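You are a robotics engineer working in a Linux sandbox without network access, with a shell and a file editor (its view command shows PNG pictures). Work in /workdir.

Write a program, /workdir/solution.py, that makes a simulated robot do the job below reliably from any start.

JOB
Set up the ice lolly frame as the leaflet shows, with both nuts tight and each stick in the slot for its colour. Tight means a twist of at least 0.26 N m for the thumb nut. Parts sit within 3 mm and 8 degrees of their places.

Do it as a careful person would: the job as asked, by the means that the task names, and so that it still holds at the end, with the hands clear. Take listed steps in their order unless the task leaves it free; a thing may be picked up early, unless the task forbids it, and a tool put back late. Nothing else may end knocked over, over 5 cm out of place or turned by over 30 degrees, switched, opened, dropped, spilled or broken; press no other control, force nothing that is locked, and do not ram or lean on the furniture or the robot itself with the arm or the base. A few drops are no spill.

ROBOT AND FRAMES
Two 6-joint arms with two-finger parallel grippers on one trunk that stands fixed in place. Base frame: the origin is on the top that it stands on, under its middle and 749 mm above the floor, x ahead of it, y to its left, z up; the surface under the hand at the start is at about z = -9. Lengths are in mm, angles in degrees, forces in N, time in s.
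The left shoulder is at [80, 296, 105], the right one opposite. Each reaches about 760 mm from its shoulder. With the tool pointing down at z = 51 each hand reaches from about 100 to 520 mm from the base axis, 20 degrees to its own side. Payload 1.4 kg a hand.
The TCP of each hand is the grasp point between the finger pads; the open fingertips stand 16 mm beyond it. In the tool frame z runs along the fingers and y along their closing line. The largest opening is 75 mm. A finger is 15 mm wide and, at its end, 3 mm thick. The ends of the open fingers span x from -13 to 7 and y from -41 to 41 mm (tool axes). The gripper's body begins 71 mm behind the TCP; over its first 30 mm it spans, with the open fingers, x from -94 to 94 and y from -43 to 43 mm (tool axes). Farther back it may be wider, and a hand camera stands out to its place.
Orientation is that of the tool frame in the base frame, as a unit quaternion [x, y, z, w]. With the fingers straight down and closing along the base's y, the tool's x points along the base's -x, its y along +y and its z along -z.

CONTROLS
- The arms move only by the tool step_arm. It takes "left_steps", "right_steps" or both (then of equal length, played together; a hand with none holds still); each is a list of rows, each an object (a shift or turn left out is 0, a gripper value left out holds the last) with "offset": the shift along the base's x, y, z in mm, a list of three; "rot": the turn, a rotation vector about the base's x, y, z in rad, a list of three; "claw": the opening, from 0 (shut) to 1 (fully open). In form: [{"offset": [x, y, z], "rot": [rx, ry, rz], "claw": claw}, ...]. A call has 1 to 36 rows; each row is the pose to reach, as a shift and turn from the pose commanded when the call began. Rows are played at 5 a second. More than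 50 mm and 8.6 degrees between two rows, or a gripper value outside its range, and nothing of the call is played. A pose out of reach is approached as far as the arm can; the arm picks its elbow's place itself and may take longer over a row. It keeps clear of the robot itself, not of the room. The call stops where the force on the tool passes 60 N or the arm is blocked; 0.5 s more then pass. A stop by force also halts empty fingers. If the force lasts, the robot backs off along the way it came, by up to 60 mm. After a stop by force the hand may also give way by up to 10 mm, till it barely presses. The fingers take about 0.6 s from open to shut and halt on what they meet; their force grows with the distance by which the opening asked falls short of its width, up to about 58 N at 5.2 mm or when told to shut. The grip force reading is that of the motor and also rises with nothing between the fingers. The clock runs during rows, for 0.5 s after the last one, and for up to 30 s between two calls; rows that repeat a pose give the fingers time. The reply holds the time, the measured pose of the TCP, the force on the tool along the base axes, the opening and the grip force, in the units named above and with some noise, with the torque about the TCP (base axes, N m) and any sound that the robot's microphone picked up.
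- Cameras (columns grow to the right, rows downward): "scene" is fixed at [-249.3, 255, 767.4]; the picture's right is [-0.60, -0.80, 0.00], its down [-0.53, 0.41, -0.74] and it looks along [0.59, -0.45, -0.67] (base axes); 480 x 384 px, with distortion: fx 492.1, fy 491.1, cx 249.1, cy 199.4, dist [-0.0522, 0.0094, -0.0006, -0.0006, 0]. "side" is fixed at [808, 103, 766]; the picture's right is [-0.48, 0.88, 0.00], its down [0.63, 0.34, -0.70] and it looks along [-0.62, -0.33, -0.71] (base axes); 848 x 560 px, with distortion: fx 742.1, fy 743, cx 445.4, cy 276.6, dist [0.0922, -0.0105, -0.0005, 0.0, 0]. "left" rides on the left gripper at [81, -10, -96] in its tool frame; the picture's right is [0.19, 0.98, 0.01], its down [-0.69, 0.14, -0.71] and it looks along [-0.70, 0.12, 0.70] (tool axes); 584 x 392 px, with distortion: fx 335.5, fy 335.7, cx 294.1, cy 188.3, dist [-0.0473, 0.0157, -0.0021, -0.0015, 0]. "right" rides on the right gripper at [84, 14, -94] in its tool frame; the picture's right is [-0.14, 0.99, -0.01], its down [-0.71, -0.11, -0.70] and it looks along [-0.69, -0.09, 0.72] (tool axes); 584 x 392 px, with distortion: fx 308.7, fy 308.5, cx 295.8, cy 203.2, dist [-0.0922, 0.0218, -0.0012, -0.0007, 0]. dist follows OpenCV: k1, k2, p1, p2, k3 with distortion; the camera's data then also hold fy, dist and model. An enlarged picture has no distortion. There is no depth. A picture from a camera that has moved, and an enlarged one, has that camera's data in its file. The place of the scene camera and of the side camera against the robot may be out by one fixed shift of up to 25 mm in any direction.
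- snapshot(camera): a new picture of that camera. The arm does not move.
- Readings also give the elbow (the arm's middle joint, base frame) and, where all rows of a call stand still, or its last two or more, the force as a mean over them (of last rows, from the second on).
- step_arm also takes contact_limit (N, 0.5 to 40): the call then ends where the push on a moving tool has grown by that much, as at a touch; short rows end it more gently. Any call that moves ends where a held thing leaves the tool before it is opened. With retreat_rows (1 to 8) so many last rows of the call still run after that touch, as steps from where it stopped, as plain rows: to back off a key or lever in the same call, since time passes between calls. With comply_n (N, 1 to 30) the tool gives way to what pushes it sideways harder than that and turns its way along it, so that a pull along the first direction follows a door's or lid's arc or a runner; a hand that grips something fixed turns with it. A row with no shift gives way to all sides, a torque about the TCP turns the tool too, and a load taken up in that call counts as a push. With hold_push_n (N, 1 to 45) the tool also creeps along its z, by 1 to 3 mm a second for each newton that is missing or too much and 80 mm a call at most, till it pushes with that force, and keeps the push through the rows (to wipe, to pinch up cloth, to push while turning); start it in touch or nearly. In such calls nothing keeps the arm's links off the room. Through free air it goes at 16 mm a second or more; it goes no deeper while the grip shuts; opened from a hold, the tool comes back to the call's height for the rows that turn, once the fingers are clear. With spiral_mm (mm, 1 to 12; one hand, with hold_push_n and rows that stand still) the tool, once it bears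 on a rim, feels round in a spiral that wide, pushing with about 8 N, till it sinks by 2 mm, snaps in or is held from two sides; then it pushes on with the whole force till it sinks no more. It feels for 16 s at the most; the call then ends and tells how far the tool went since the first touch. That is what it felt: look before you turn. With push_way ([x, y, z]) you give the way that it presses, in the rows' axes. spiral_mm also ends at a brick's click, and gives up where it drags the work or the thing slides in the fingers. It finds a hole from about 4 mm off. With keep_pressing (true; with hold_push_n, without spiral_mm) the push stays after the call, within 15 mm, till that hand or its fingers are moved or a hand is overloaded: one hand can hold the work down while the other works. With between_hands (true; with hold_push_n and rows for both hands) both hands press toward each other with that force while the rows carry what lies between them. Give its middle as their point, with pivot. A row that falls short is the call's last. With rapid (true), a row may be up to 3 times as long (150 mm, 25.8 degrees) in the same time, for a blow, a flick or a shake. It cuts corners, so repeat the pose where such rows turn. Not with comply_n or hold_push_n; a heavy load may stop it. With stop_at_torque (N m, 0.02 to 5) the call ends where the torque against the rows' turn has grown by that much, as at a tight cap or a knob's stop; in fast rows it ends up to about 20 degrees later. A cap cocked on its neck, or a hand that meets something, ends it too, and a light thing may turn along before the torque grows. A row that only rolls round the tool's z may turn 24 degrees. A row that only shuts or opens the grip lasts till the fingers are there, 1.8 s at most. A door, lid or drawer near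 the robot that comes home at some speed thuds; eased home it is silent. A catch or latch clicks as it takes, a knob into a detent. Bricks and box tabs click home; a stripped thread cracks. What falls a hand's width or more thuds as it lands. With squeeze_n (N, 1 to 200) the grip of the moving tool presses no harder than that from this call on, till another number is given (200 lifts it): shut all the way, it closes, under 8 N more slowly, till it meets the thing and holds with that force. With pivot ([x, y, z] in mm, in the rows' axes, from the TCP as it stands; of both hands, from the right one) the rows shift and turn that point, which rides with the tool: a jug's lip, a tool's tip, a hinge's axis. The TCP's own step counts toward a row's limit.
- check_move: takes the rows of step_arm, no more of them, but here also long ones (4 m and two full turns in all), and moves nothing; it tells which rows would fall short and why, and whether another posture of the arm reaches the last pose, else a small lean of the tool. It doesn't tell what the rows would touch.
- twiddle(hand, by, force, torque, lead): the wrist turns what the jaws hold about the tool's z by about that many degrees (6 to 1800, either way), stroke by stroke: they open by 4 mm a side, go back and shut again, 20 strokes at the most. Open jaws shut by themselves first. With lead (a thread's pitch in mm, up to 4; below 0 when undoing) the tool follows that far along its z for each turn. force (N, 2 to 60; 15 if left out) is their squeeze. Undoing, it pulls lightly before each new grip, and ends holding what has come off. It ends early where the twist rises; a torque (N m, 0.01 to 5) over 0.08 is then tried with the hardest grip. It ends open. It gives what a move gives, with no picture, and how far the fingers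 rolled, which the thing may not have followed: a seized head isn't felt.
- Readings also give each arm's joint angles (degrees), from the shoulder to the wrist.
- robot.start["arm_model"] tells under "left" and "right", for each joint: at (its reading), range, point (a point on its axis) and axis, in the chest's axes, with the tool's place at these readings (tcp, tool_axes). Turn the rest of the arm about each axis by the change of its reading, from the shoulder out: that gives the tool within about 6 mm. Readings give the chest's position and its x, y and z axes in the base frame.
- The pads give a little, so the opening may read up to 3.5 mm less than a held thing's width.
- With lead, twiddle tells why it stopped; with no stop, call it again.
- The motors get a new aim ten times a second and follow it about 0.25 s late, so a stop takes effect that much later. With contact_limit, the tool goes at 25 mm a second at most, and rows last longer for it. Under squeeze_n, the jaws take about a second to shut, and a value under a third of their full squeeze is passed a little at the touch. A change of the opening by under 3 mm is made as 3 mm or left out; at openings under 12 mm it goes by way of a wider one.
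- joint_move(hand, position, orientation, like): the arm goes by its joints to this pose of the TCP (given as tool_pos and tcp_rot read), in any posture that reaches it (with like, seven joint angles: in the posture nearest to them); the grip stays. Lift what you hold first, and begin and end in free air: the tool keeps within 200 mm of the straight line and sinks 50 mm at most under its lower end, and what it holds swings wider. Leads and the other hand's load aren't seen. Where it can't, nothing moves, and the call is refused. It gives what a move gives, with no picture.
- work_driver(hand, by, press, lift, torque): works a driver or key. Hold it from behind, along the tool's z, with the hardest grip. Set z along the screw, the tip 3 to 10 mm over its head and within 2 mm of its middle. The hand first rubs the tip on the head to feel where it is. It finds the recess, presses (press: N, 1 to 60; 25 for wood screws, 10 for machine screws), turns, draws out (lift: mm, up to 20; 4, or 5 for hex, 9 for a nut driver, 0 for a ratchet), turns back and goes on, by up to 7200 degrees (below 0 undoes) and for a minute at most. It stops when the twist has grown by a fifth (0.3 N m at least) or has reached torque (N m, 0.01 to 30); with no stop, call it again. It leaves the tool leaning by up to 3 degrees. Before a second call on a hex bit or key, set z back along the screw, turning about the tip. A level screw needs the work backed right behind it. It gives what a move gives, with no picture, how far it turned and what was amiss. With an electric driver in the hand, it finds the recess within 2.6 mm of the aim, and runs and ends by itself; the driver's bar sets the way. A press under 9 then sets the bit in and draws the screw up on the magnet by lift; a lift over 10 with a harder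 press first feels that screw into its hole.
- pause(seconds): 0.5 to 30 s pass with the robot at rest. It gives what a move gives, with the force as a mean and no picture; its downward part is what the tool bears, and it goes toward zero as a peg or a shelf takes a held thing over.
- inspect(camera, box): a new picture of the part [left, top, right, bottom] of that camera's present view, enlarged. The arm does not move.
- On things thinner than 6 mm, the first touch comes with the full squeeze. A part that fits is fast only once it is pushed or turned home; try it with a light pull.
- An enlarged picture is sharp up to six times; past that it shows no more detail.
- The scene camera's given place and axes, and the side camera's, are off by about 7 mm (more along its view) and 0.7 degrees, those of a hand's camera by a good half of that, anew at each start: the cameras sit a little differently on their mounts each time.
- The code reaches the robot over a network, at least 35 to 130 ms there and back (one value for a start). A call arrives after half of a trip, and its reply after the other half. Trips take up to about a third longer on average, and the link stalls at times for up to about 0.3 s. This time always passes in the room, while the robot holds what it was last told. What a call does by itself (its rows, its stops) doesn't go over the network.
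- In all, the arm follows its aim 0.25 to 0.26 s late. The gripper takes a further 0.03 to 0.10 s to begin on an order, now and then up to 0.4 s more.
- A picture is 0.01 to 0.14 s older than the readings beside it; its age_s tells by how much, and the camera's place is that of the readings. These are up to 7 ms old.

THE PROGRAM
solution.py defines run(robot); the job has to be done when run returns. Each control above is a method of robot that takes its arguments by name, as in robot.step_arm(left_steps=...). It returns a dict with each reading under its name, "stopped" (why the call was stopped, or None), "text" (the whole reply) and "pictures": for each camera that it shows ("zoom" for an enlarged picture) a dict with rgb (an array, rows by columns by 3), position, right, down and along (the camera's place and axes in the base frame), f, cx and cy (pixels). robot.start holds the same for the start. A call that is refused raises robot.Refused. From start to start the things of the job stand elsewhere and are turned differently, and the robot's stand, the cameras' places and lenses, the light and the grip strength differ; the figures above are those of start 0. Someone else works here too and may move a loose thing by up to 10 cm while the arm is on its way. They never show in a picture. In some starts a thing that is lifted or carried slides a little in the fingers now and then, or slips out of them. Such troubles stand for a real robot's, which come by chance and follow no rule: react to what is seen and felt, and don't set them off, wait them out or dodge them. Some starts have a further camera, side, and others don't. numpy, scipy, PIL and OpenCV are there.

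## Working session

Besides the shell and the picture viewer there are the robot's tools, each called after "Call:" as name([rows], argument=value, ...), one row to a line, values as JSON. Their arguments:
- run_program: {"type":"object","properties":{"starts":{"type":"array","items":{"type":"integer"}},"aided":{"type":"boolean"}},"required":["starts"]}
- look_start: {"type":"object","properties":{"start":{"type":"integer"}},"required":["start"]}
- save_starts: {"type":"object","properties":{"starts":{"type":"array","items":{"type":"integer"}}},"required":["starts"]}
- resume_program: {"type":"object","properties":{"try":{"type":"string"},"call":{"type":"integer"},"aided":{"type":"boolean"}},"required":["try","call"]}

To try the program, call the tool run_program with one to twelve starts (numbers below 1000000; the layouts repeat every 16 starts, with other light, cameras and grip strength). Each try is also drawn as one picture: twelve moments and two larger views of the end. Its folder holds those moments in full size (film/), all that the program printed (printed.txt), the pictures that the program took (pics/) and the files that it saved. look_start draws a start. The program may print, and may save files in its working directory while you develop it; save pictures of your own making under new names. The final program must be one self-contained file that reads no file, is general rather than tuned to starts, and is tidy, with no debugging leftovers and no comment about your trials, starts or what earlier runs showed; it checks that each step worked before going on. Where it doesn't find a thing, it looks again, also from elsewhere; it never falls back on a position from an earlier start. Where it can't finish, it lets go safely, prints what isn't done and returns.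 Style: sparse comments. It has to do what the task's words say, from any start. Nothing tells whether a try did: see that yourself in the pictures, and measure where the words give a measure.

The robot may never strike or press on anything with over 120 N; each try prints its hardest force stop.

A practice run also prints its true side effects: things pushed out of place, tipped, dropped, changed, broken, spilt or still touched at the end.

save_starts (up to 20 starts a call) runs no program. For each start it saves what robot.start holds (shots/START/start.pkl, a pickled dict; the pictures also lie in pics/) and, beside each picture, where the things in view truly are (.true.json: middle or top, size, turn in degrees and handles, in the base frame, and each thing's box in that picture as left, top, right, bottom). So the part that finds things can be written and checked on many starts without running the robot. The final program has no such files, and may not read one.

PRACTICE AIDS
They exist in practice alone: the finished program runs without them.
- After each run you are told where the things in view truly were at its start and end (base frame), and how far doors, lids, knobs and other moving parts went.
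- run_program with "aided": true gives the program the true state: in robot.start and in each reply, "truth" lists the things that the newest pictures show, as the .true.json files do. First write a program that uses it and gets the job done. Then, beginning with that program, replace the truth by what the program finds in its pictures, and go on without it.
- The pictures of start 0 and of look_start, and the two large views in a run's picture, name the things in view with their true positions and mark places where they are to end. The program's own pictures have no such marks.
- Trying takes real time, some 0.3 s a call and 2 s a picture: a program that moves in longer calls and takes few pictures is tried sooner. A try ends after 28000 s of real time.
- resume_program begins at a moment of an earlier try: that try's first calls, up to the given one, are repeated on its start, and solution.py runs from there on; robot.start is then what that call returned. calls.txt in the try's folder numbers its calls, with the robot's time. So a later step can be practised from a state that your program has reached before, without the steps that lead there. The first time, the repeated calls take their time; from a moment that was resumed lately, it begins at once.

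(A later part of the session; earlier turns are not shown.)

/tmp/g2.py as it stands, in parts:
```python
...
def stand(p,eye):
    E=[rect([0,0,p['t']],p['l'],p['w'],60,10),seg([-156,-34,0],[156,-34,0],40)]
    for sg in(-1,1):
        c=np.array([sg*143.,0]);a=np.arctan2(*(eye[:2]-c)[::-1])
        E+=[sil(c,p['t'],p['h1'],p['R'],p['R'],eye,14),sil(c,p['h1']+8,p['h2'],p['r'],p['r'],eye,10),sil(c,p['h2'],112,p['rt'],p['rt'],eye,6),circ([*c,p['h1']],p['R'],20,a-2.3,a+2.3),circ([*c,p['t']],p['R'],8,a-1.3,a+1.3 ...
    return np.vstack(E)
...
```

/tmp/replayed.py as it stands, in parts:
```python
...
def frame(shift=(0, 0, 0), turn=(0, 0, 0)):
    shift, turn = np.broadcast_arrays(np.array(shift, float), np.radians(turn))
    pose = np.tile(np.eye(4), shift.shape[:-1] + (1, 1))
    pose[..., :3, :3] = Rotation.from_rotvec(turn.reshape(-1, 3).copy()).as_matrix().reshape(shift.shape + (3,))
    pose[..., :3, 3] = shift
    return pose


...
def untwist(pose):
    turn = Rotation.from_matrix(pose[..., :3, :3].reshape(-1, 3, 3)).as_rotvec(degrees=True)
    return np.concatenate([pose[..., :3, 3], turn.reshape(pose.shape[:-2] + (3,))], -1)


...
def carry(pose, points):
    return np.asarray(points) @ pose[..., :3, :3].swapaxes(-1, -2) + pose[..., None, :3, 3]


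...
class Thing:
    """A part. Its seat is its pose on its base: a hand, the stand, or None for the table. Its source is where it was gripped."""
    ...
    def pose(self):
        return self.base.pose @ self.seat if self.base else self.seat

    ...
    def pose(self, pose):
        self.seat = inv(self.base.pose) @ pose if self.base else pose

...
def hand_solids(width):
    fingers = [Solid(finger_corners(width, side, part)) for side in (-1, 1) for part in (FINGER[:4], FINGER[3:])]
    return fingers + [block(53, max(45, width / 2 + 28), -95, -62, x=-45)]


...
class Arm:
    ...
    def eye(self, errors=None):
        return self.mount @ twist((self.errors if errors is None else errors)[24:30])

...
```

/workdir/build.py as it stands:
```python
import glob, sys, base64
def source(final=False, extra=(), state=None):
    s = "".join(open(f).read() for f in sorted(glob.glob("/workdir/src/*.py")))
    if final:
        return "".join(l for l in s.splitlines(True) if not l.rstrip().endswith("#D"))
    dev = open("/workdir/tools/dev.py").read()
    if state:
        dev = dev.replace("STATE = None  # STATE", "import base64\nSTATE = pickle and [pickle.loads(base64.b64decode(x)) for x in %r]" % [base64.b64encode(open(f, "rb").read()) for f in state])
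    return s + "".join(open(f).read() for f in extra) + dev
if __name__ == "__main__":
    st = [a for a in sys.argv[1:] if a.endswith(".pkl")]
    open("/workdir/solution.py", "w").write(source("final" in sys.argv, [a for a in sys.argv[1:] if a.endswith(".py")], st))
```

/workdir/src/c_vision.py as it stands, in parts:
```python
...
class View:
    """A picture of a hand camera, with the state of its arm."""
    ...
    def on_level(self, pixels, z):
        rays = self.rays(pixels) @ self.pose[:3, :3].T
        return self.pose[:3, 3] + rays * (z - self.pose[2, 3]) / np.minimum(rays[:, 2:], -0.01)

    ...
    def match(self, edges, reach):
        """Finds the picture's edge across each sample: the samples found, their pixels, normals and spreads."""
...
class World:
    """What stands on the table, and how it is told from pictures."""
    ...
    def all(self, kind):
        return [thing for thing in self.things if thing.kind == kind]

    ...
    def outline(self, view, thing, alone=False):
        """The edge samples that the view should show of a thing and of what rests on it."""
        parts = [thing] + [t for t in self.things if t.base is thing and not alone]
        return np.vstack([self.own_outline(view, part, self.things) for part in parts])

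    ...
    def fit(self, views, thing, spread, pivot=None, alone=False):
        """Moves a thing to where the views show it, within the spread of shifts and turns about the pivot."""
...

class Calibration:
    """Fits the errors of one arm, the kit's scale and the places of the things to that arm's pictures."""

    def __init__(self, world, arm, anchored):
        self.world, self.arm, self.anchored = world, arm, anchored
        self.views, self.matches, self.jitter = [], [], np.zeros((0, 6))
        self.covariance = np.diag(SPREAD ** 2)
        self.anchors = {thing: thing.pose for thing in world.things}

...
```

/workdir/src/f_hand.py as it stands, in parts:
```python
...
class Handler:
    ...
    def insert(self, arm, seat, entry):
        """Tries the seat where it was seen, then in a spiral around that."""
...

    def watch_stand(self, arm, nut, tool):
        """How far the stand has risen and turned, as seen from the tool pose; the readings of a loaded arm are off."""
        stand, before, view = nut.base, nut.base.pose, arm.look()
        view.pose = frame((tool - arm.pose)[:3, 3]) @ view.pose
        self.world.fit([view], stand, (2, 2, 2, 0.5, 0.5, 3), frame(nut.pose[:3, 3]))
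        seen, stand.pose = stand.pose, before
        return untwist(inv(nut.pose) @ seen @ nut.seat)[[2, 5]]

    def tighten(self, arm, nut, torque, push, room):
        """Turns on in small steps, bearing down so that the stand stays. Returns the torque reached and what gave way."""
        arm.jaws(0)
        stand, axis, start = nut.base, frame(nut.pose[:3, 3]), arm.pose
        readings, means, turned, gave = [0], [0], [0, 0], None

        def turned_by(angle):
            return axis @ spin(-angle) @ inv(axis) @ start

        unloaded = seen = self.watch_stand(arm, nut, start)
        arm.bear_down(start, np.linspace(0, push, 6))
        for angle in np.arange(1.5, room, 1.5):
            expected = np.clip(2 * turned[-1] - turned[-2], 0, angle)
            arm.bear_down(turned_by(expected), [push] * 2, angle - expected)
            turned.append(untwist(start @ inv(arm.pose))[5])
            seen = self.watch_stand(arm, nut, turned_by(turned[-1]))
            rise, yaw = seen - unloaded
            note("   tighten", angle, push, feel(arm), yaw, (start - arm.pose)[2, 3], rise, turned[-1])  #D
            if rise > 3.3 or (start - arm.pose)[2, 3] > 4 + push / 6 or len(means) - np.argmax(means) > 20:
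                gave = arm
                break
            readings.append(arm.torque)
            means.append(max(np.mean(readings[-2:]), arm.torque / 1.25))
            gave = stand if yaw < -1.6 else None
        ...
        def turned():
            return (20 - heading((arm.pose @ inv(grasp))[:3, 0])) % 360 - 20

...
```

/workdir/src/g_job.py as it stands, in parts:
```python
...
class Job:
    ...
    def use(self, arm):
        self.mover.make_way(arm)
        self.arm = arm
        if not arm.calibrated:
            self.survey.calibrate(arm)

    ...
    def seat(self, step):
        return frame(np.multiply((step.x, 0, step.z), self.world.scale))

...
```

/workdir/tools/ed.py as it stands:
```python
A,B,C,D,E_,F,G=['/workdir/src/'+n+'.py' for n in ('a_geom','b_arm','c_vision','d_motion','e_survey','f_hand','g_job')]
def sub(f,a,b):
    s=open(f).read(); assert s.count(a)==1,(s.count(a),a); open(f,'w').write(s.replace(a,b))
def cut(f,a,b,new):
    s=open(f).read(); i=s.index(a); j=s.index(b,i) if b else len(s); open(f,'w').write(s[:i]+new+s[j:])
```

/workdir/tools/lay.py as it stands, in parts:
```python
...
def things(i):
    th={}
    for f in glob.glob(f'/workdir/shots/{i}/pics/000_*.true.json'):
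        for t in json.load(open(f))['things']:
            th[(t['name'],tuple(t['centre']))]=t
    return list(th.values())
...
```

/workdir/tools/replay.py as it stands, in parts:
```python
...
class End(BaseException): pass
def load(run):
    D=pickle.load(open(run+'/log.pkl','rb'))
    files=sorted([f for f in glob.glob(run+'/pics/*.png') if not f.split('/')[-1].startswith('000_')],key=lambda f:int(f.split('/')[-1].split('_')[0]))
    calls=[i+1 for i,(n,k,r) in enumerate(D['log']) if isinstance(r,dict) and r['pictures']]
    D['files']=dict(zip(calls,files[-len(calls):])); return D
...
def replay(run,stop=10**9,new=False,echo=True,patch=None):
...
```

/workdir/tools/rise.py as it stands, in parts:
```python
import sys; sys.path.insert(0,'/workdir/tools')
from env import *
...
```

View /tmp/a.png

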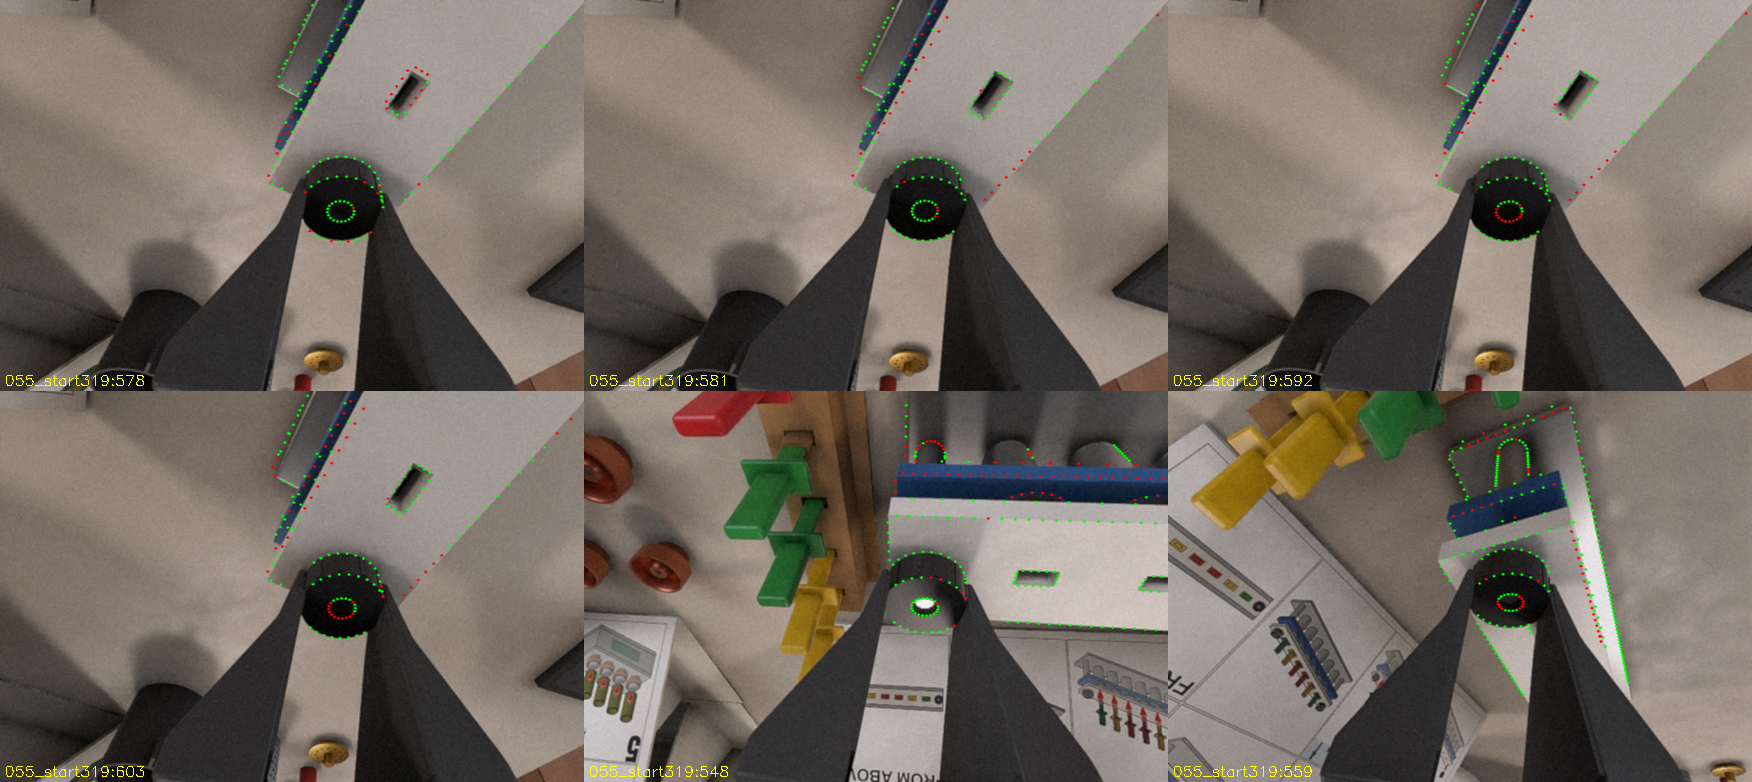

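```bash
cd /workdir && cat tools/replay.py; sed -n '1,94p' src/c_vision.py; for r in runs/*; do echo -n "$(basename $r):$(ls $r/pics 2>/dev/null | wc -l) "; done
```

```text
import pickle, glob, sys, numpy as np
from PIL import Image
sys.path.append('/workdir')
class End(BaseException): pass
def load(run):
    D=pickle.load(open(run+'/log.pkl','rb'))
    files=sorted([f for f in glob.glob(run+'/pics/*.png') if not f.split('/')[-1].startswith('000_')],key=lambda f:int(f.split('/')[-1].split('_')[0]))
    calls=[i+1 for i,(n,k,r) in enumerate(D['log']) if isinstance(r,dict) and r['pictures']]
    D['files']=dict(zip(calls,files[-len(calls):])); return D
class Replay:
    class Refused(Exception): pass
    def __init__(s,run,stop=10**9): s.D=load(run); s.start=s.D['start']; s.i=0; s.stop=min(stop,len(s.D['log']))
    def __getattr__(s,n):
        def f(**k):
            if s.i>=s.stop: raise End('end')
            m,a,r=s.D['log'][s.i]; s.i+=1
            if m!=n: raise End(f'diverged at {s.i}: {n} vs {m}')
            if isinstance(r,str): raise s.Refused(r)
            return dict(r,pictures={c:dict(p,rgb=np.array(Image.open(s.D['files'][s.i]).convert('RGB'))) for c,p in r['pictures'].items()})
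        return f
def replay(run,stop=10**9,new=False,echo=True,patch=None):
    import build
    src=build.source() if new else open(run+'/solution.py').read()
    st=[l for l in open(run+'/solution.py') if l.startswith('STATE = pickle')]
    if st: src=src.replace('STATE = None  # STATE','import base64\n'+st[0])
    open('/tmp/replayed.py','w').write(src)
    G={'__name__':'sol'}; exec(compile(src,'/tmp/replayed.py','exec'),G); G['DEBUG']['echo']=True
    if not echo: G['note']=lambda *a:None
    if patch: patch(G)
    try: G['run'](Replay(run,stop))
    except End as e:
        print(e); tb=e.__traceback__; G['frames']={}
        while tb: G['frames'][tb.tb_frame.f_code.co_name]=tb.tb_frame.f_locals; tb=tb.tb_next
    return G
if __name__=='__main__': replay(sys.argv[1],int(sys.argv[2]) if len(sys.argv)>2 else 10**9,'new' in sys.argv)


# ---------------------------------------------------------------- vision

class View:
    """A picture of a hand camera, with the state of its arm."""

    def __init__(self, picture, arm):
        self.rgb, self.f, self.centre = picture["rgb"], picture["f"], np.array([picture["cx"], picture["cy"]])
        self.size = np.array(self.rgb.shape[1::-1])
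        self.arm, self.play, self.hand = arm, arm.play, hand_solids(arm.width)
        self.q = arm.solve(picture_pose(picture) @ inv(arm.mount), arm.q, arm.chain)[0]
        self.pose = arm.true_chain(self.q, self.play)[0] @ arm.eye()

    def project(self, points):
        local = carry(inv(self.pose), points)
        depth = np.maximum(local[..., 2], 1)
        return local[..., :2] / depth[..., None] * self.f + self.centre, depth

    def inside(self, pixels, border=3):
        return ((pixels > border) & (pixels < self.size - 1 - border)).all(-1)

    def rays(self, pixels):
        return np.c_[(pixels - self.centre) / self.f, np.ones(len(pixels))]

    def on_level(self, pixels, z):
        rays = self.rays(pixels) @ self.pose[:3, :3].T
        return self.pose[:3, 3] + rays * (z - self.pose[2, 3]) / np.minimum(rays[:, 2:], -0.01)

    def at(self, image, pixels):
        x, y = np.moveaxis(np.clip(pixels + 0.5, 0, self.size - 1).astype(int), -1, 0)
        return image[y, x]

    def behind_hand(self, points):
        eye = self.arm.eye()
        local = carry(eye @ inv(self.pose), points)
        return np.any([solid.hides(eye[:3, 3], local, 1.2 if self.arm.calibrated else 4) for solid in self.hand], 0)

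    @cached_property
    def clear(self):
        """Where the picture shows the room and not the hand."""
        grid = np.stack(np.meshgrid(*(np.arange(2, n, 5) for n in self.size)), -1)
        hidden = self.behind_hand(carry(self.pose, 400 * self.rays(grid.reshape(-1, 2))))
        return cv2.resize(np.uint8(hidden.reshape(grid.shape[:2])), tuple(self.size.tolist())) == 0

    @property
    def smooth(self):
        return cv2.GaussianBlur(self.rgb.astype(np.float32), (0, 0), 0.9)

    @cached_property
    def glare(self):
        """Where white is burnt out."""
        return cv2.dilate(self.smooth.min(2), np.ones((11, 11))) > 252

    @cached_property
    def paint(self):
        """For each colour, how clearly each pixel has it."""
        hue, saturation, value = cv2.split(cv2.cvtColor(self.smooth / 255, cv2.COLOR_RGB2HSV))
        strong = np.clip((saturation - 0.35) / 0.2, 0, 1) * (value > 0.1)
        width = {"red": 18, "yellow": 14, "green": 45, "blue": 30}
        return {name: np.float16(strong * np.clip((width[name] - abs((hue - h + 180) % 360 - 180)) / 6, 0, 1))
                for name, h in HUES.items()}

    @cached_property
    def edge_distance(self):
        """Distance to the nearest edge in quarter pixels, for each of twelve directions."""
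        gx, gy = (cv2.Sobel(self.smooth, cv2.CV_32F, i, 1 - i) for i in (1, 0))
        best = (gx ** 2 + gy ** 2).argmax(2)[..., None]
        gx, gy = (np.take_along_axis(g, best, 2)[..., 0] * 8 for g in (gx, gy))
        noise = max(float(np.percentile(np.hypot(gx, gy), 35)), 20)
        edges = cv2.Canny(gx.astype(np.int16), gy.astype(np.int16), 2.2 * noise, 4 * noise, L2gradient=True) > 0
        along = np.degrees(np.arctan2(gy, gx)) + 90
        masks = (np.uint8(~(edges & (abs((along - a + 90) % 180 - 90) < 19))) for a in range(0, 180, 15))
        return np.array([cv2.convertScaleAbs(cv2.distanceTransform(mask, cv2.DIST_L2, 3), alpha=4) for mask in masks])

    def trace(self, edges, moves=np.eye(4)):
        """Pixels, directions and pixels per mm of edge samples."""
        pixels, depth = self.project(carry(moves, edges[:, :3]))
        along = self.project(carry(moves, edges[:, :3] + 0.1 * edges[:, 3:6]))[0] - pixels
        return pixels, along / (norm(along, axis=-1, keepdims=True) + 1e-9), self.f / depth

    def agreement(self, edges, reach, moves=np.eye(4)):
        pixels, along, zoom = self.trace(edges, moves)
        x, y = np.moveaxis(np.clip(pixels + 0.5, 0, self.size - 1).astype(int), -1, 0)
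        distance = self.edge_distance[np.round(heading(along) / 15).astype(int) % 12, y, x] / 4
        return np.where(self.inside(pixels), 1 - np.minimum(distance / np.hypot(reach, (0.45 + edges[:, 6]) * zoom), 1) ** 2, 0.25)

    def match(self, edges, reach):
        """Finds the picture's edge across each sample: the samples found, their pixels, normals and spreads."""
        pixels, along, zoom = self.trace(edges)
        normals, slack = along[:, ::-1] * (-1, 1), edges[:, 6] * zoom
        steps = np.arange(-12, 12.1, 0.5)
        grid = pixels[:, None] + steps[:, None] * normals[:, None]
        image = self.rgb.astype(np.float32)
002_start0:34 004_start0:12 005_start0:156 005_start12:156 005_start3:156 006_start0:24 007_start0:52 007_start3:84 008_start0:60 008_start1:134 009_start0:84 009_start1:88 009_start2:222 009_start4:48 010_start2:86 011_start2:88 012_start2:82 013_start2:42 014_start2:76 015_start2:82 016_start2:250 017_start2:234 018_start0:790 018_start1:522 018_start11:504 018_start12:484 018_start13:50 018_start15:340 018_start3:330 018_start4:512 018_start5:38 018_start6:50 018_start7:494 018_start8:484 020_start20:102 020_start21:180 020_start22:624 020_start25:938 020_start26:764 020_start27:688 020_start29:928 020_start30:932 021_start21:16 022_start19:128 022_start20:154 022_start21:174 022_start23:176 022_start24:180 022_start26:236 022_start28:194 022_start31:178 023_start15:552 023_start3:518 023_start33:566 023_start34:558 023_start54:512 023_start57:1856 023_start61:102 023_start62:236 024_start62:46 025_start62:38 026_start61:36 027_start100:484 027_start101:484 027_start102:522 027_start103:540 027_start104:468 027_start106:214 027_start107:504 027_start110:482 027_start34:496 027_start57:512 028_start106:12 029_start106:2 030_start106:2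 031_start111:444 031_start112:506 031_start113:362 031_start114:410 031_start115:298 031_start117:392 031_start120:454 031_start122:522 031_start124:312 031_start125:130 032_start100:634 033_start103:566 034_start110:230 035_start110:150 036_start125:506 036_start126:484 036_start127:556 036_start128:468 036_start129:658 036_start130:516 036_start131:512 036_start132:504 036_start133:578 036_start134:544 037_start129:118 038_start103:494 038_start127:474 038_start135:468 038_start136:542 038_start137:488 038_start138:528 038_start139:542 038_start140:496 038_start141:478 038_start143:492 039_start128:444 039_start133:520 039_start136:508 039_start138:594 039_start139:548 039_start141:452 039_start34:478 039_start57:476 040_start136:200 041_start136:92 042_start136:62 043_start133:662 043_start138:604 043_start139:832 043_start144:610 043_start145:516 043_start146:506 043_start147:584 043_start148:510 043_start149:516 043_start57:806 044_start200:530 044_start201:532 044_start202:130 044_start203:522 044_start204:604 044_start205:538 044_start206:532 044_start207:808 044_start208:528 044_start209:582 045_start202:136 051_start202:464 051_start308:602 051_start313:552 051_start320:496 051_start323:612 051_start343:508 051_start353:938 051_start357:508 051_start377:554 051_start385:530 052_start320:56 053_start320:174 054_start320:72 055_start136:546 055_start139:720 055_start307:550 055_start319:682 055_start353:650 055_start57:640 
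```

```bash
cd /workdir && export OMP_NUM_THREADS=1 && cat > tools/watchset.py <<'EOF'
import sys, pickle, inspect
sys.path.insert(0,'/workdir/tools')
from replay import *
def collect(run):
    seqs=[]
    def patch(G):
        H=G['Handler']; t0,w0=H.tighten,H.watch_stand; look0=G['Arm'].look; last={}
        def look(self,*a,**k):
            v=look0(self,*a,**k); last['v']=v; return v
        def tighten(self,arm,nut,*a):
            w=self.world; bases=[None]+w.things
            seqs.append(dict(run=run,scale=w.scale,things=[(t.kind,t.colour,t.seat.copy(),bases.index(t.base)) for t in w.things],nut=w.things.index(nut),args=a,steps=[]))
            return t0(self,arm,nut,*a)
        def watch(self,arm,nut,tool):
            r=w0(self,arm,nut,tool); v=last['v']
            seqs[-1]['steps'].append(dict(call=v.call,rgb=v.rgb,f=v.f,centre=v.centre,pose=v.pose.copy(),eye=arm.eye(),width=arm.width,tool=tool,arm=arm.pose,torque=arm.torque,old=r))
            return r
        def done(self,arm): 
            if len(G['DEBUG']['job'].todo)<=13 and G['DEBUG']['job'].todo[0] is G['TURNS'][-1] and inspect.stack()[1].function=='turn': raise End('nuts done')
            return m0(self,arm)
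        m0=G['Survey'].measure_stand; G['Survey'].measure_stand=done
        H.tighten,H.watch_stand,G['Arm'].look=tighten,watch,look
    replay('runs/'+run,echo=False,patch=patch)
    pickle.dump(seqs,open('/tmp/watch_%s.pkl'%run,'wb')); print(run,len(seqs),sum(len(s['steps']) for s in seqs),flush=True)
for r in sys.argv[1:]: collect(r)
EOF
(python3 tools/watchset.py 055_start319 055_start136 055_start307 051_start323 > /tmp/w1.txt 2>&1 &
python3 tools/watchset.py 055_start139 055_start353 055_start57 051_start308 > /tmp/w2.txt 2>&1 ; wait); cat /tmp/w1.txt /tmp/w2.txt
```

```text
nuts done
055_start319 22 89
nuts done
055_start136 3 31
nuts done
055_start307 4 32
nuts done
051_start323 5 88
nuts done
055_start139 5 113
nuts done
055_start353 7 89
nuts done
055_start57 5 82
nuts done
051_start308 4 87
```

```bash
cd /workdir && export OMP_NUM_THREADS=1 && cat > tools/watcheval.py <<'EOF'
import sys, pickle, glob, time
sys.path.insert(0,'/workdir')
import build
G={'__name__':'sol'}; exec(compile(build.source(True),'sol','exec'),G); globals().update({k:v for k,v in G.items() if k!='__name__'})
import matplotlib; matplotlib.use('Agg')
import matplotlib.pyplot as plt
class FA:
    calibrated=True
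    def __init__(s,e): s.e=e
    def eye(s): return s.e
def mk(st):
    v=View.__new__(View); v.rgb,v.f,v.centre,v.pose=st['rgb'],st['f'],st['centre'],st['pose']; v.size=np.array(v.rgb.shape[1::-1]); v.arm=FA(st['eye']); v.hand=hand_solids(st['width']); return v
def world(seq):
    w=World(); w.scale=seq['scale']; w.things=[Thing(k,s.copy(),c) for k,c,s,_ in seq['things']]; b=[None]+w.things
    for t,(*_,i) in zip(w.things,seq['things']): t.base=b[i]
    return w,w.things[seq['nut']]
def v_old(seq): return np.array([s['old'] for s in seq['steps']])
def v_cover(seq):
    w,nut=world(seq); out=[]; c=w.all('cover')[0]
    for st in seq['steps']:
        b=c.pose; w.fit([mk(st)],c,(2,2,2,.5,.5,3),frame(nut.pose[:3,3])); out.append(untwist(inv(nut.pose)@c.pose@inv(b)@nut.pose)[[2,5]]); c.pose=b
    return np.array(out)
def v_snap(seq,every=1,spread=(1.5,1.5,1.5,.4,.4,1.5)):
    w,nut=world(seq); out=[]; stand=nut.base; n0=nut.pose; pivot=frame(n0[:3,3]); ghost=None
    for i,st in enumerate(seq['steps']):
        v=mk(st)
        if ghost is None: w.fit([v],stand,(2,2,2,.5,.5,3),pivot)
        else:
            World().fit([v],ghost,spread,pivot); stand.pose=ghost.pose@base
        out.append(untwist(inv(n0)@nut.pose)[[2,5]])
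        if i%every==0:
            e=w.outline(v,stand); f,px,*_=v.match(e,4); e=e[f]; e[:,:3]=v.on_level(px,e[:,2:3]); e[:,6]=0
            ghost=Thing('stand',np.eye(4)); ghost.solids,ghost.marks=[],[e]; base=stand.pose
    return np.array(out)
if __name__=='__main__':
    V=dict(old=v_old,cover=v_cover,snap1=v_snap,snap8=lambda s:v_snap(s,8))
    fs=sorted(glob.glob('/tmp/watch_*.pkl')); fs=[f for f in fs if any(a in f for a in sys.argv[1:])]
    fig,ax=plt.subplots(len(fs),2,figsize=(18,2.8*len(fs)),squeeze=False)
    for r,f in enumerate(fs):
        x=0
        for seq in pickle.load(open(f,'rb')):
            n=len(seq['steps'])
            for j,(name,fn) in enumerate(V.items()):
                o=fn(seq); o=o-o[0]
                for c in (0,1): ax[r,c].plot(x+np.arange(n),o[:,c],'.-',color='krbg'[j],lw=.8,ms=3,label=name if x==0 else None)
            ax[r,1].plot(x+np.arange(n),[2*s['torque'] for s in seq['steps']],color='orange',lw=.6)
            x+=n
        ax[r,0].set_title(f+' rise',fontsize=8); ax[r,0].axhline(3.3,c='gray'); ax[r,1].axhline(-1.6,c='gray'); ax[r,0].legend(fontsize=6)
    plt.tight_layout(); plt.savefig('/tmp/a.png',dpi=90)
EOF
python3 -c "import matplotlib" && time python3 tools/watcheval.py 319 136 139 353
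```

```text
Traceback (most recent call last):
  File "<string>", line 1, in <module>
    import matplotlib
ModuleNotFoundError: No module named 'matplotlib'
```

View /tmp/a.png

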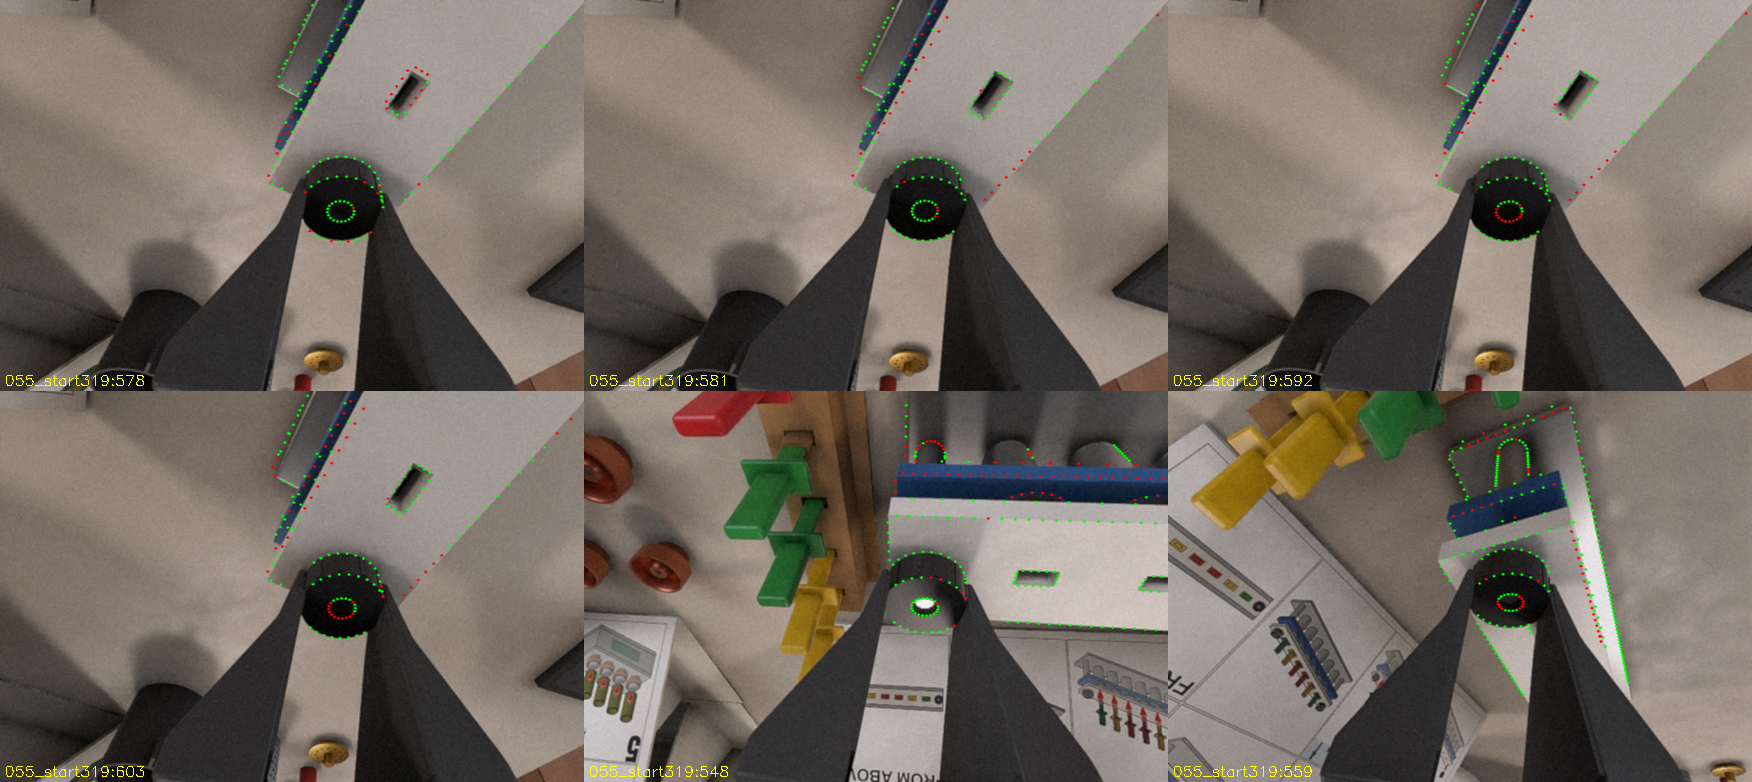

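```bash
cd /workdir && export OMP_NUM_THREADS=1 && python3 - <<'EOF'
import sys; sys.path.insert(0,'tools')
from ed import *
f='tools/watcheval.py'
sub(f,"import matplotlib; matplotlib.use('Agg')\nimport matplotlib.pyplot as plt\n","")
cut(f,"    fig,ax=plt",None,'''    H,W=260,900; img=np.full((H*len(fs),2*W,3),255,np.uint8); cols=[(0,0,0),(0,0,255),(255,0,0),(0,160,0)]
    for r,f in enumerate(fs):
        x=0; seqs=pickle.load(open(f,'rb')); N=sum(len(s['steps']) for s in seqs)
        def plot(c,xs,ys,col):
            p=np.c_[c*W+10+np.array(xs)*(W-30)/N, r*H+H/2-np.clip(np.array(ys)*(25,45)[c],-H/2,H/2)].astype(np.int32); cv2.polylines(img,[p],False,col,1,cv2.LINE_AA)
        for c,y in ((0,0),(0,3.3),(1,0),(1,-1.6)): plot(c,[0,N],[y,y],(190,190,190))
        for seq in seqs:
            n=len(seq['steps'])
            for j,(name,fn) in enumerate(V.items()):
                o=fn(seq); o=o-o[0]
                for c in (0,1): plot(c,x+np.arange(n),o[:,c],cols[j])
            plot(1,x+np.arange(n),[4*s['torque'] for s in seq['steps']],(0,160,255))
            x+=n
        cv2.putText(img,f[-12:]+'  rise | yaw   '+' '.join(V)+' (k r b g)',(10,r*H+14),0,.5,(0,0,0))
    cv2.imwrite('/tmp/a.png',img)
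''')
EOF
time python3 tools/watcheval.py 319 136 139 353
```

```text
real	3m13.593s
user	3m10.693s
sys	0m2.646s
```

View /tmp/a.png

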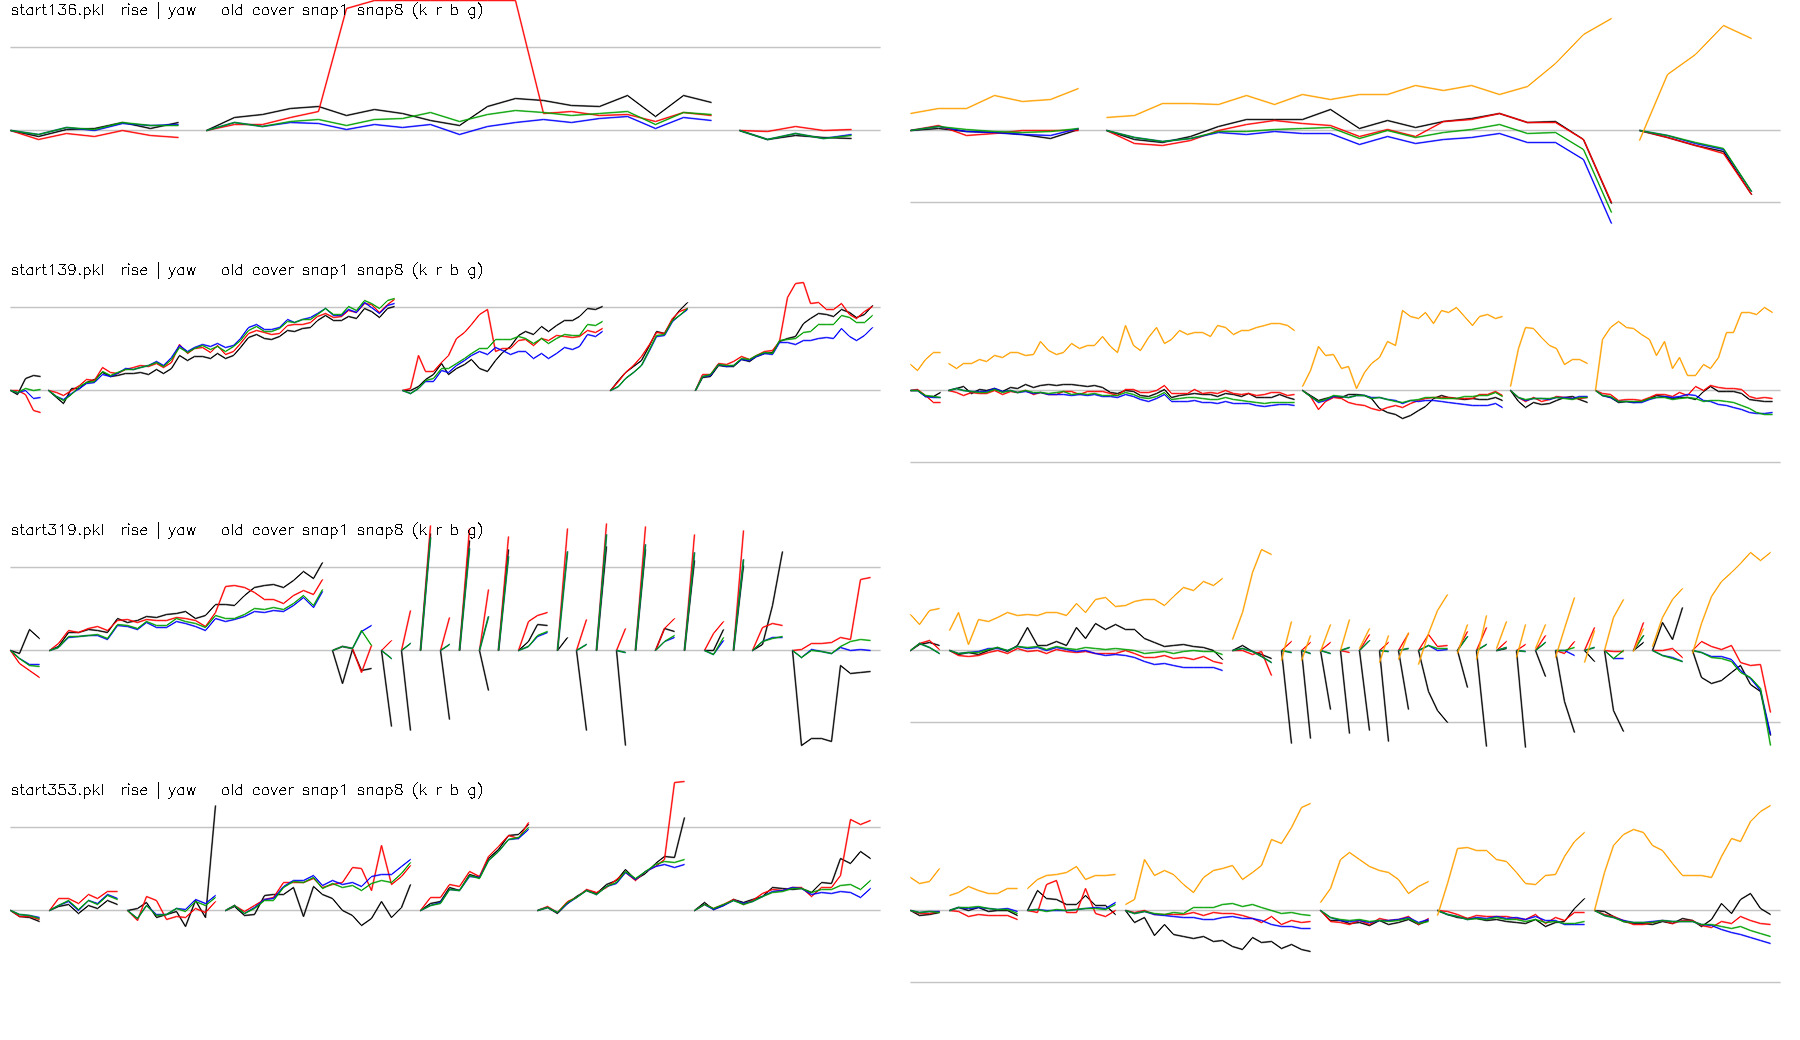

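```bash
cd /workdir && export OMP_NUM_THREADS=1 && rm -rf /tmp/src_bak5 && cp -r src /tmp/src_bak5 && python3 - <<'EOF'
import sys; sys.path.insert(0,'tools')
from ed import *
sub(C,'''class Calibration:''','''class Watch:
    """Follows a thing's small motions by its edges just as an earlier view showed them, which is steadier than by its shape."""

    def __init__(self, world, arm, thing, pivot):
        self.world, self.arm, self.thing, self.pivot = world, arm, thing, pivot
        self.imprint, self.looks = None, 0

    def renew(self, view):
        edges, pose = self.world.outline(view, self.thing), self.thing.pose
        found, pixels, *_ = view.match(edges, 4)
        points = carry(inv(pose), view.on_level(pixels, edges[found, 2:3]))
        self.imprint = Thing(self.thing.kind, pose)
        self.imprint.solids, self.imprint.marks = [], [np.c_[points, edges[found, 3:6] @ pose[:3, :3], 0 * found]]

    def motion(self, tool):
        """How far the thing has risen and turned, as seen from the tool pose; the readings of a loaded arm are off."""
        thing, known, view = self.thing, self.thing.pose, self.arm.look()
        view.pose = frame((tool - self.arm.pose)[:3, 3]) @ view.pose
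        if self.imprint:
            World().fit([view], self.imprint, (1.5, 1.5, 1.5, 0.4, 0.4, 1.5), self.pivot)
            thing.pose = self.imprint.pose
        else:
            self.world.fit([view], thing, (2, 2, 2, 0.5, 0.5, 3), self.pivot)
        if self.looks % 8 == 0:
            self.renew(view)
        self.looks += 1
        seen, thing.pose = thing.pose, known
        return untwist(inv(self.pivot) @ seen @ inv(known) @ self.pivot)[[2, 5]]


class Calibration:''')
cut(F,"    def watch_stand(","    def tighten(","")
sub(F,"        unloaded = seen = self.watch_stand(arm, nut, start)\n","        watch = Watch(self.world, arm, stand, axis)\n        unloaded = seen = watch.motion(start)\n")
sub(F,"self.watch_stand(arm, nut, turned_by(turned[-1]))","watch.motion(turned_by(turned[-1]))")
f='tools/watcheval.py'
sub(f,"if __name__=='__main__':",'''def v_new(seq):
    w,nut=world(seq)
    class A: pose=np.eye(4)
    a=A(); wt=Watch(w,a,nut.base,frame(nut.pose[:3,3])); out=[]
    for st in seq['steps']:
        a.look=lambda: mk(st); out.append(wt.motion(np.eye(4)))
    return np.array(out)
if __name__=='__main__':''')
sub(f,"V=dict(old=v_old,cover=v_cover,snap1=v_snap,snap8=lambda s:v_snap(s,8))","V=dict(old=v_old,new=v_new)")
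EOF
grep -n "RULED" src/*.py | head -4; time python3 tools/watcheval.py 319 307 57 323 308
```

```text
src/a_geom.py:203:RULED = 0.82
src/a_geom.py:212:            for pose, lines, slack, step in ((PLAN_VIEW, plan, 0.8, 4), (PAGE, ruled, RULED, 8), (PAGE, border, 0.8, 8))
src/c_vision.py:175:        edges = edges[view.inside(pixels) & ~(view.at(view.glare, pixels) & (edges[:, 6] == RULED))]
real	1m10.441s
user	1m9.851s
sys	0m0.745s
```

View /tmp/a.png

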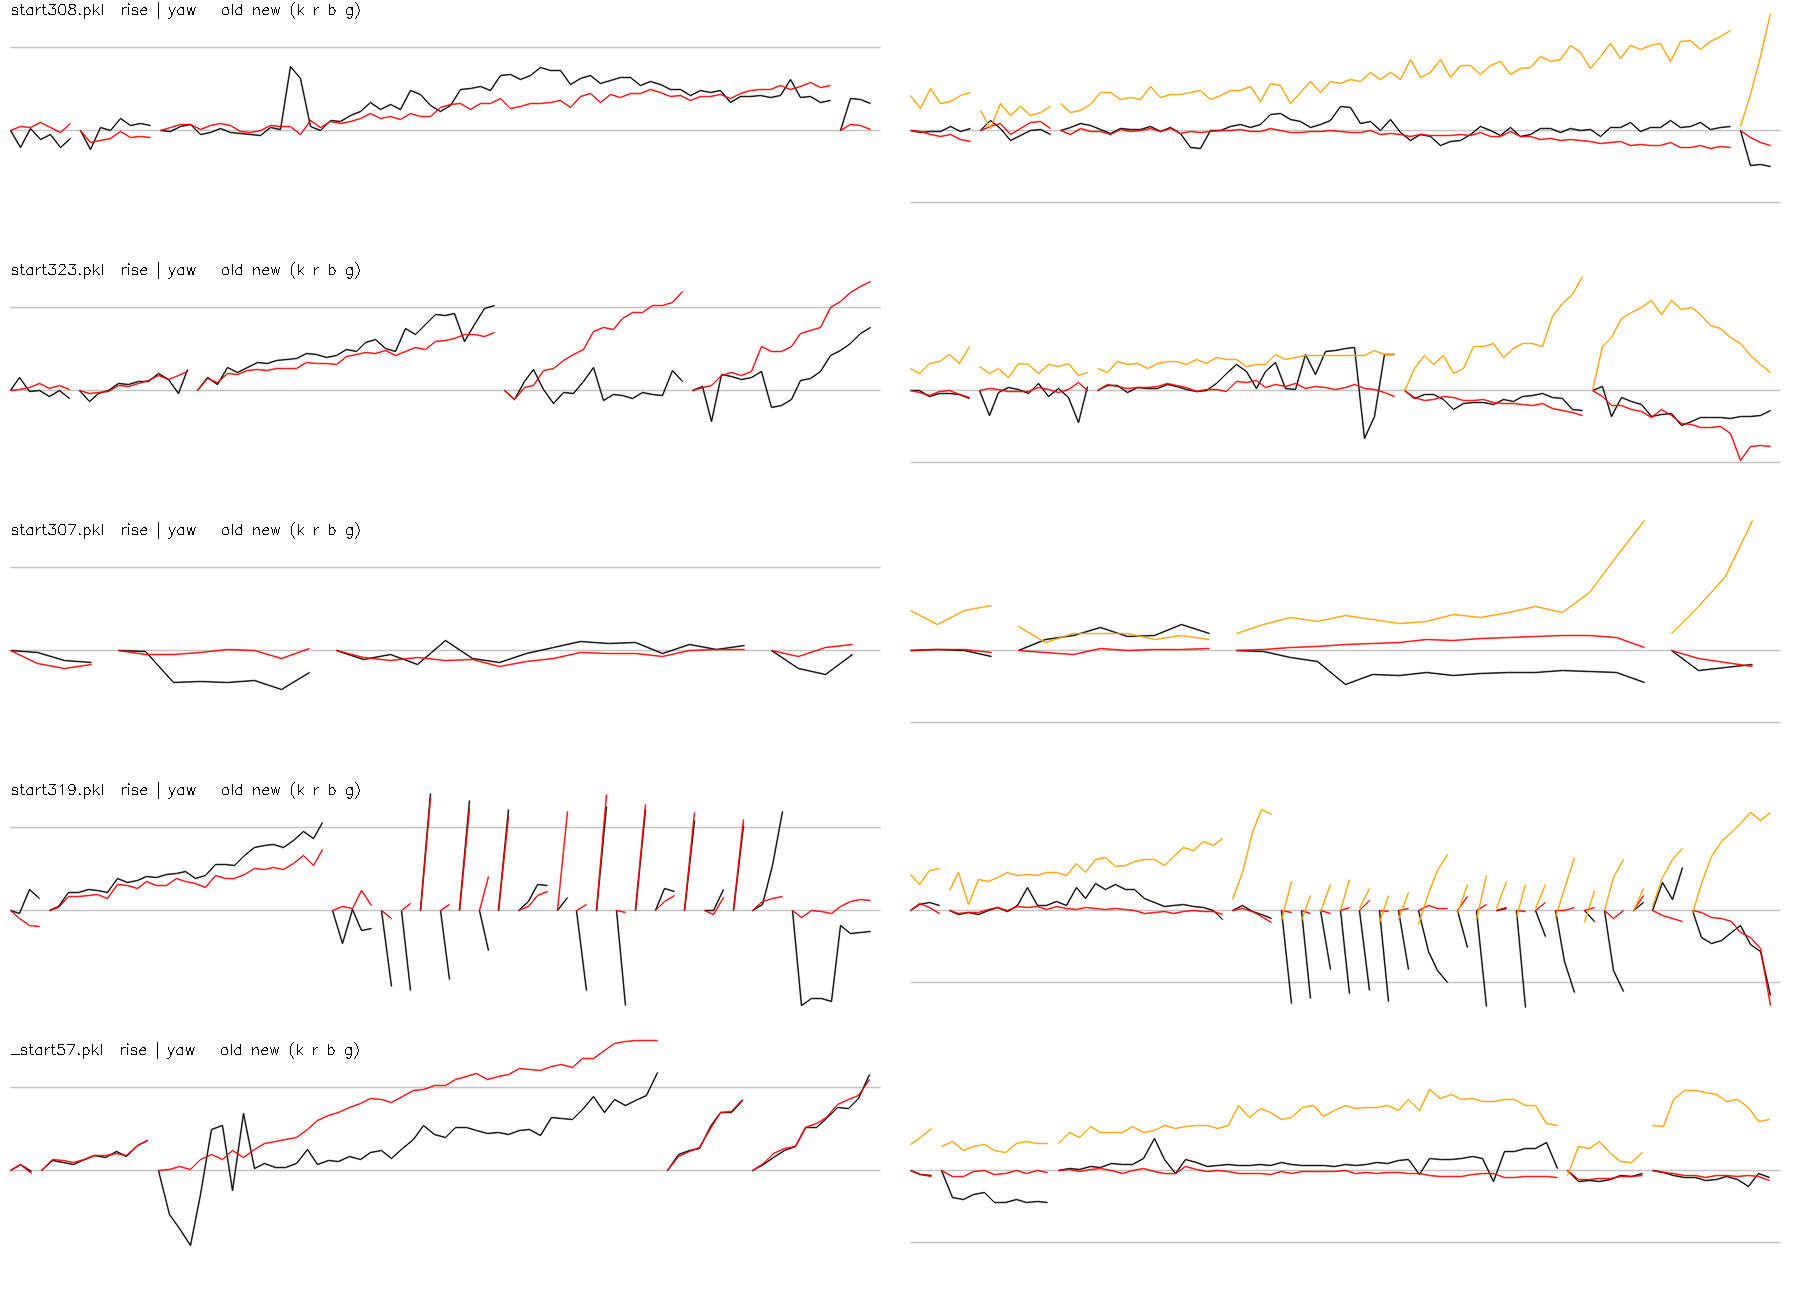

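```bash
cd /workdir && export OMP_NUM_THREADS=1 && python3 build.py final && python3 tools/lint.py; python3 build.py
```

```text
never used []
unknown attrs []
2029 lines; long: []
```

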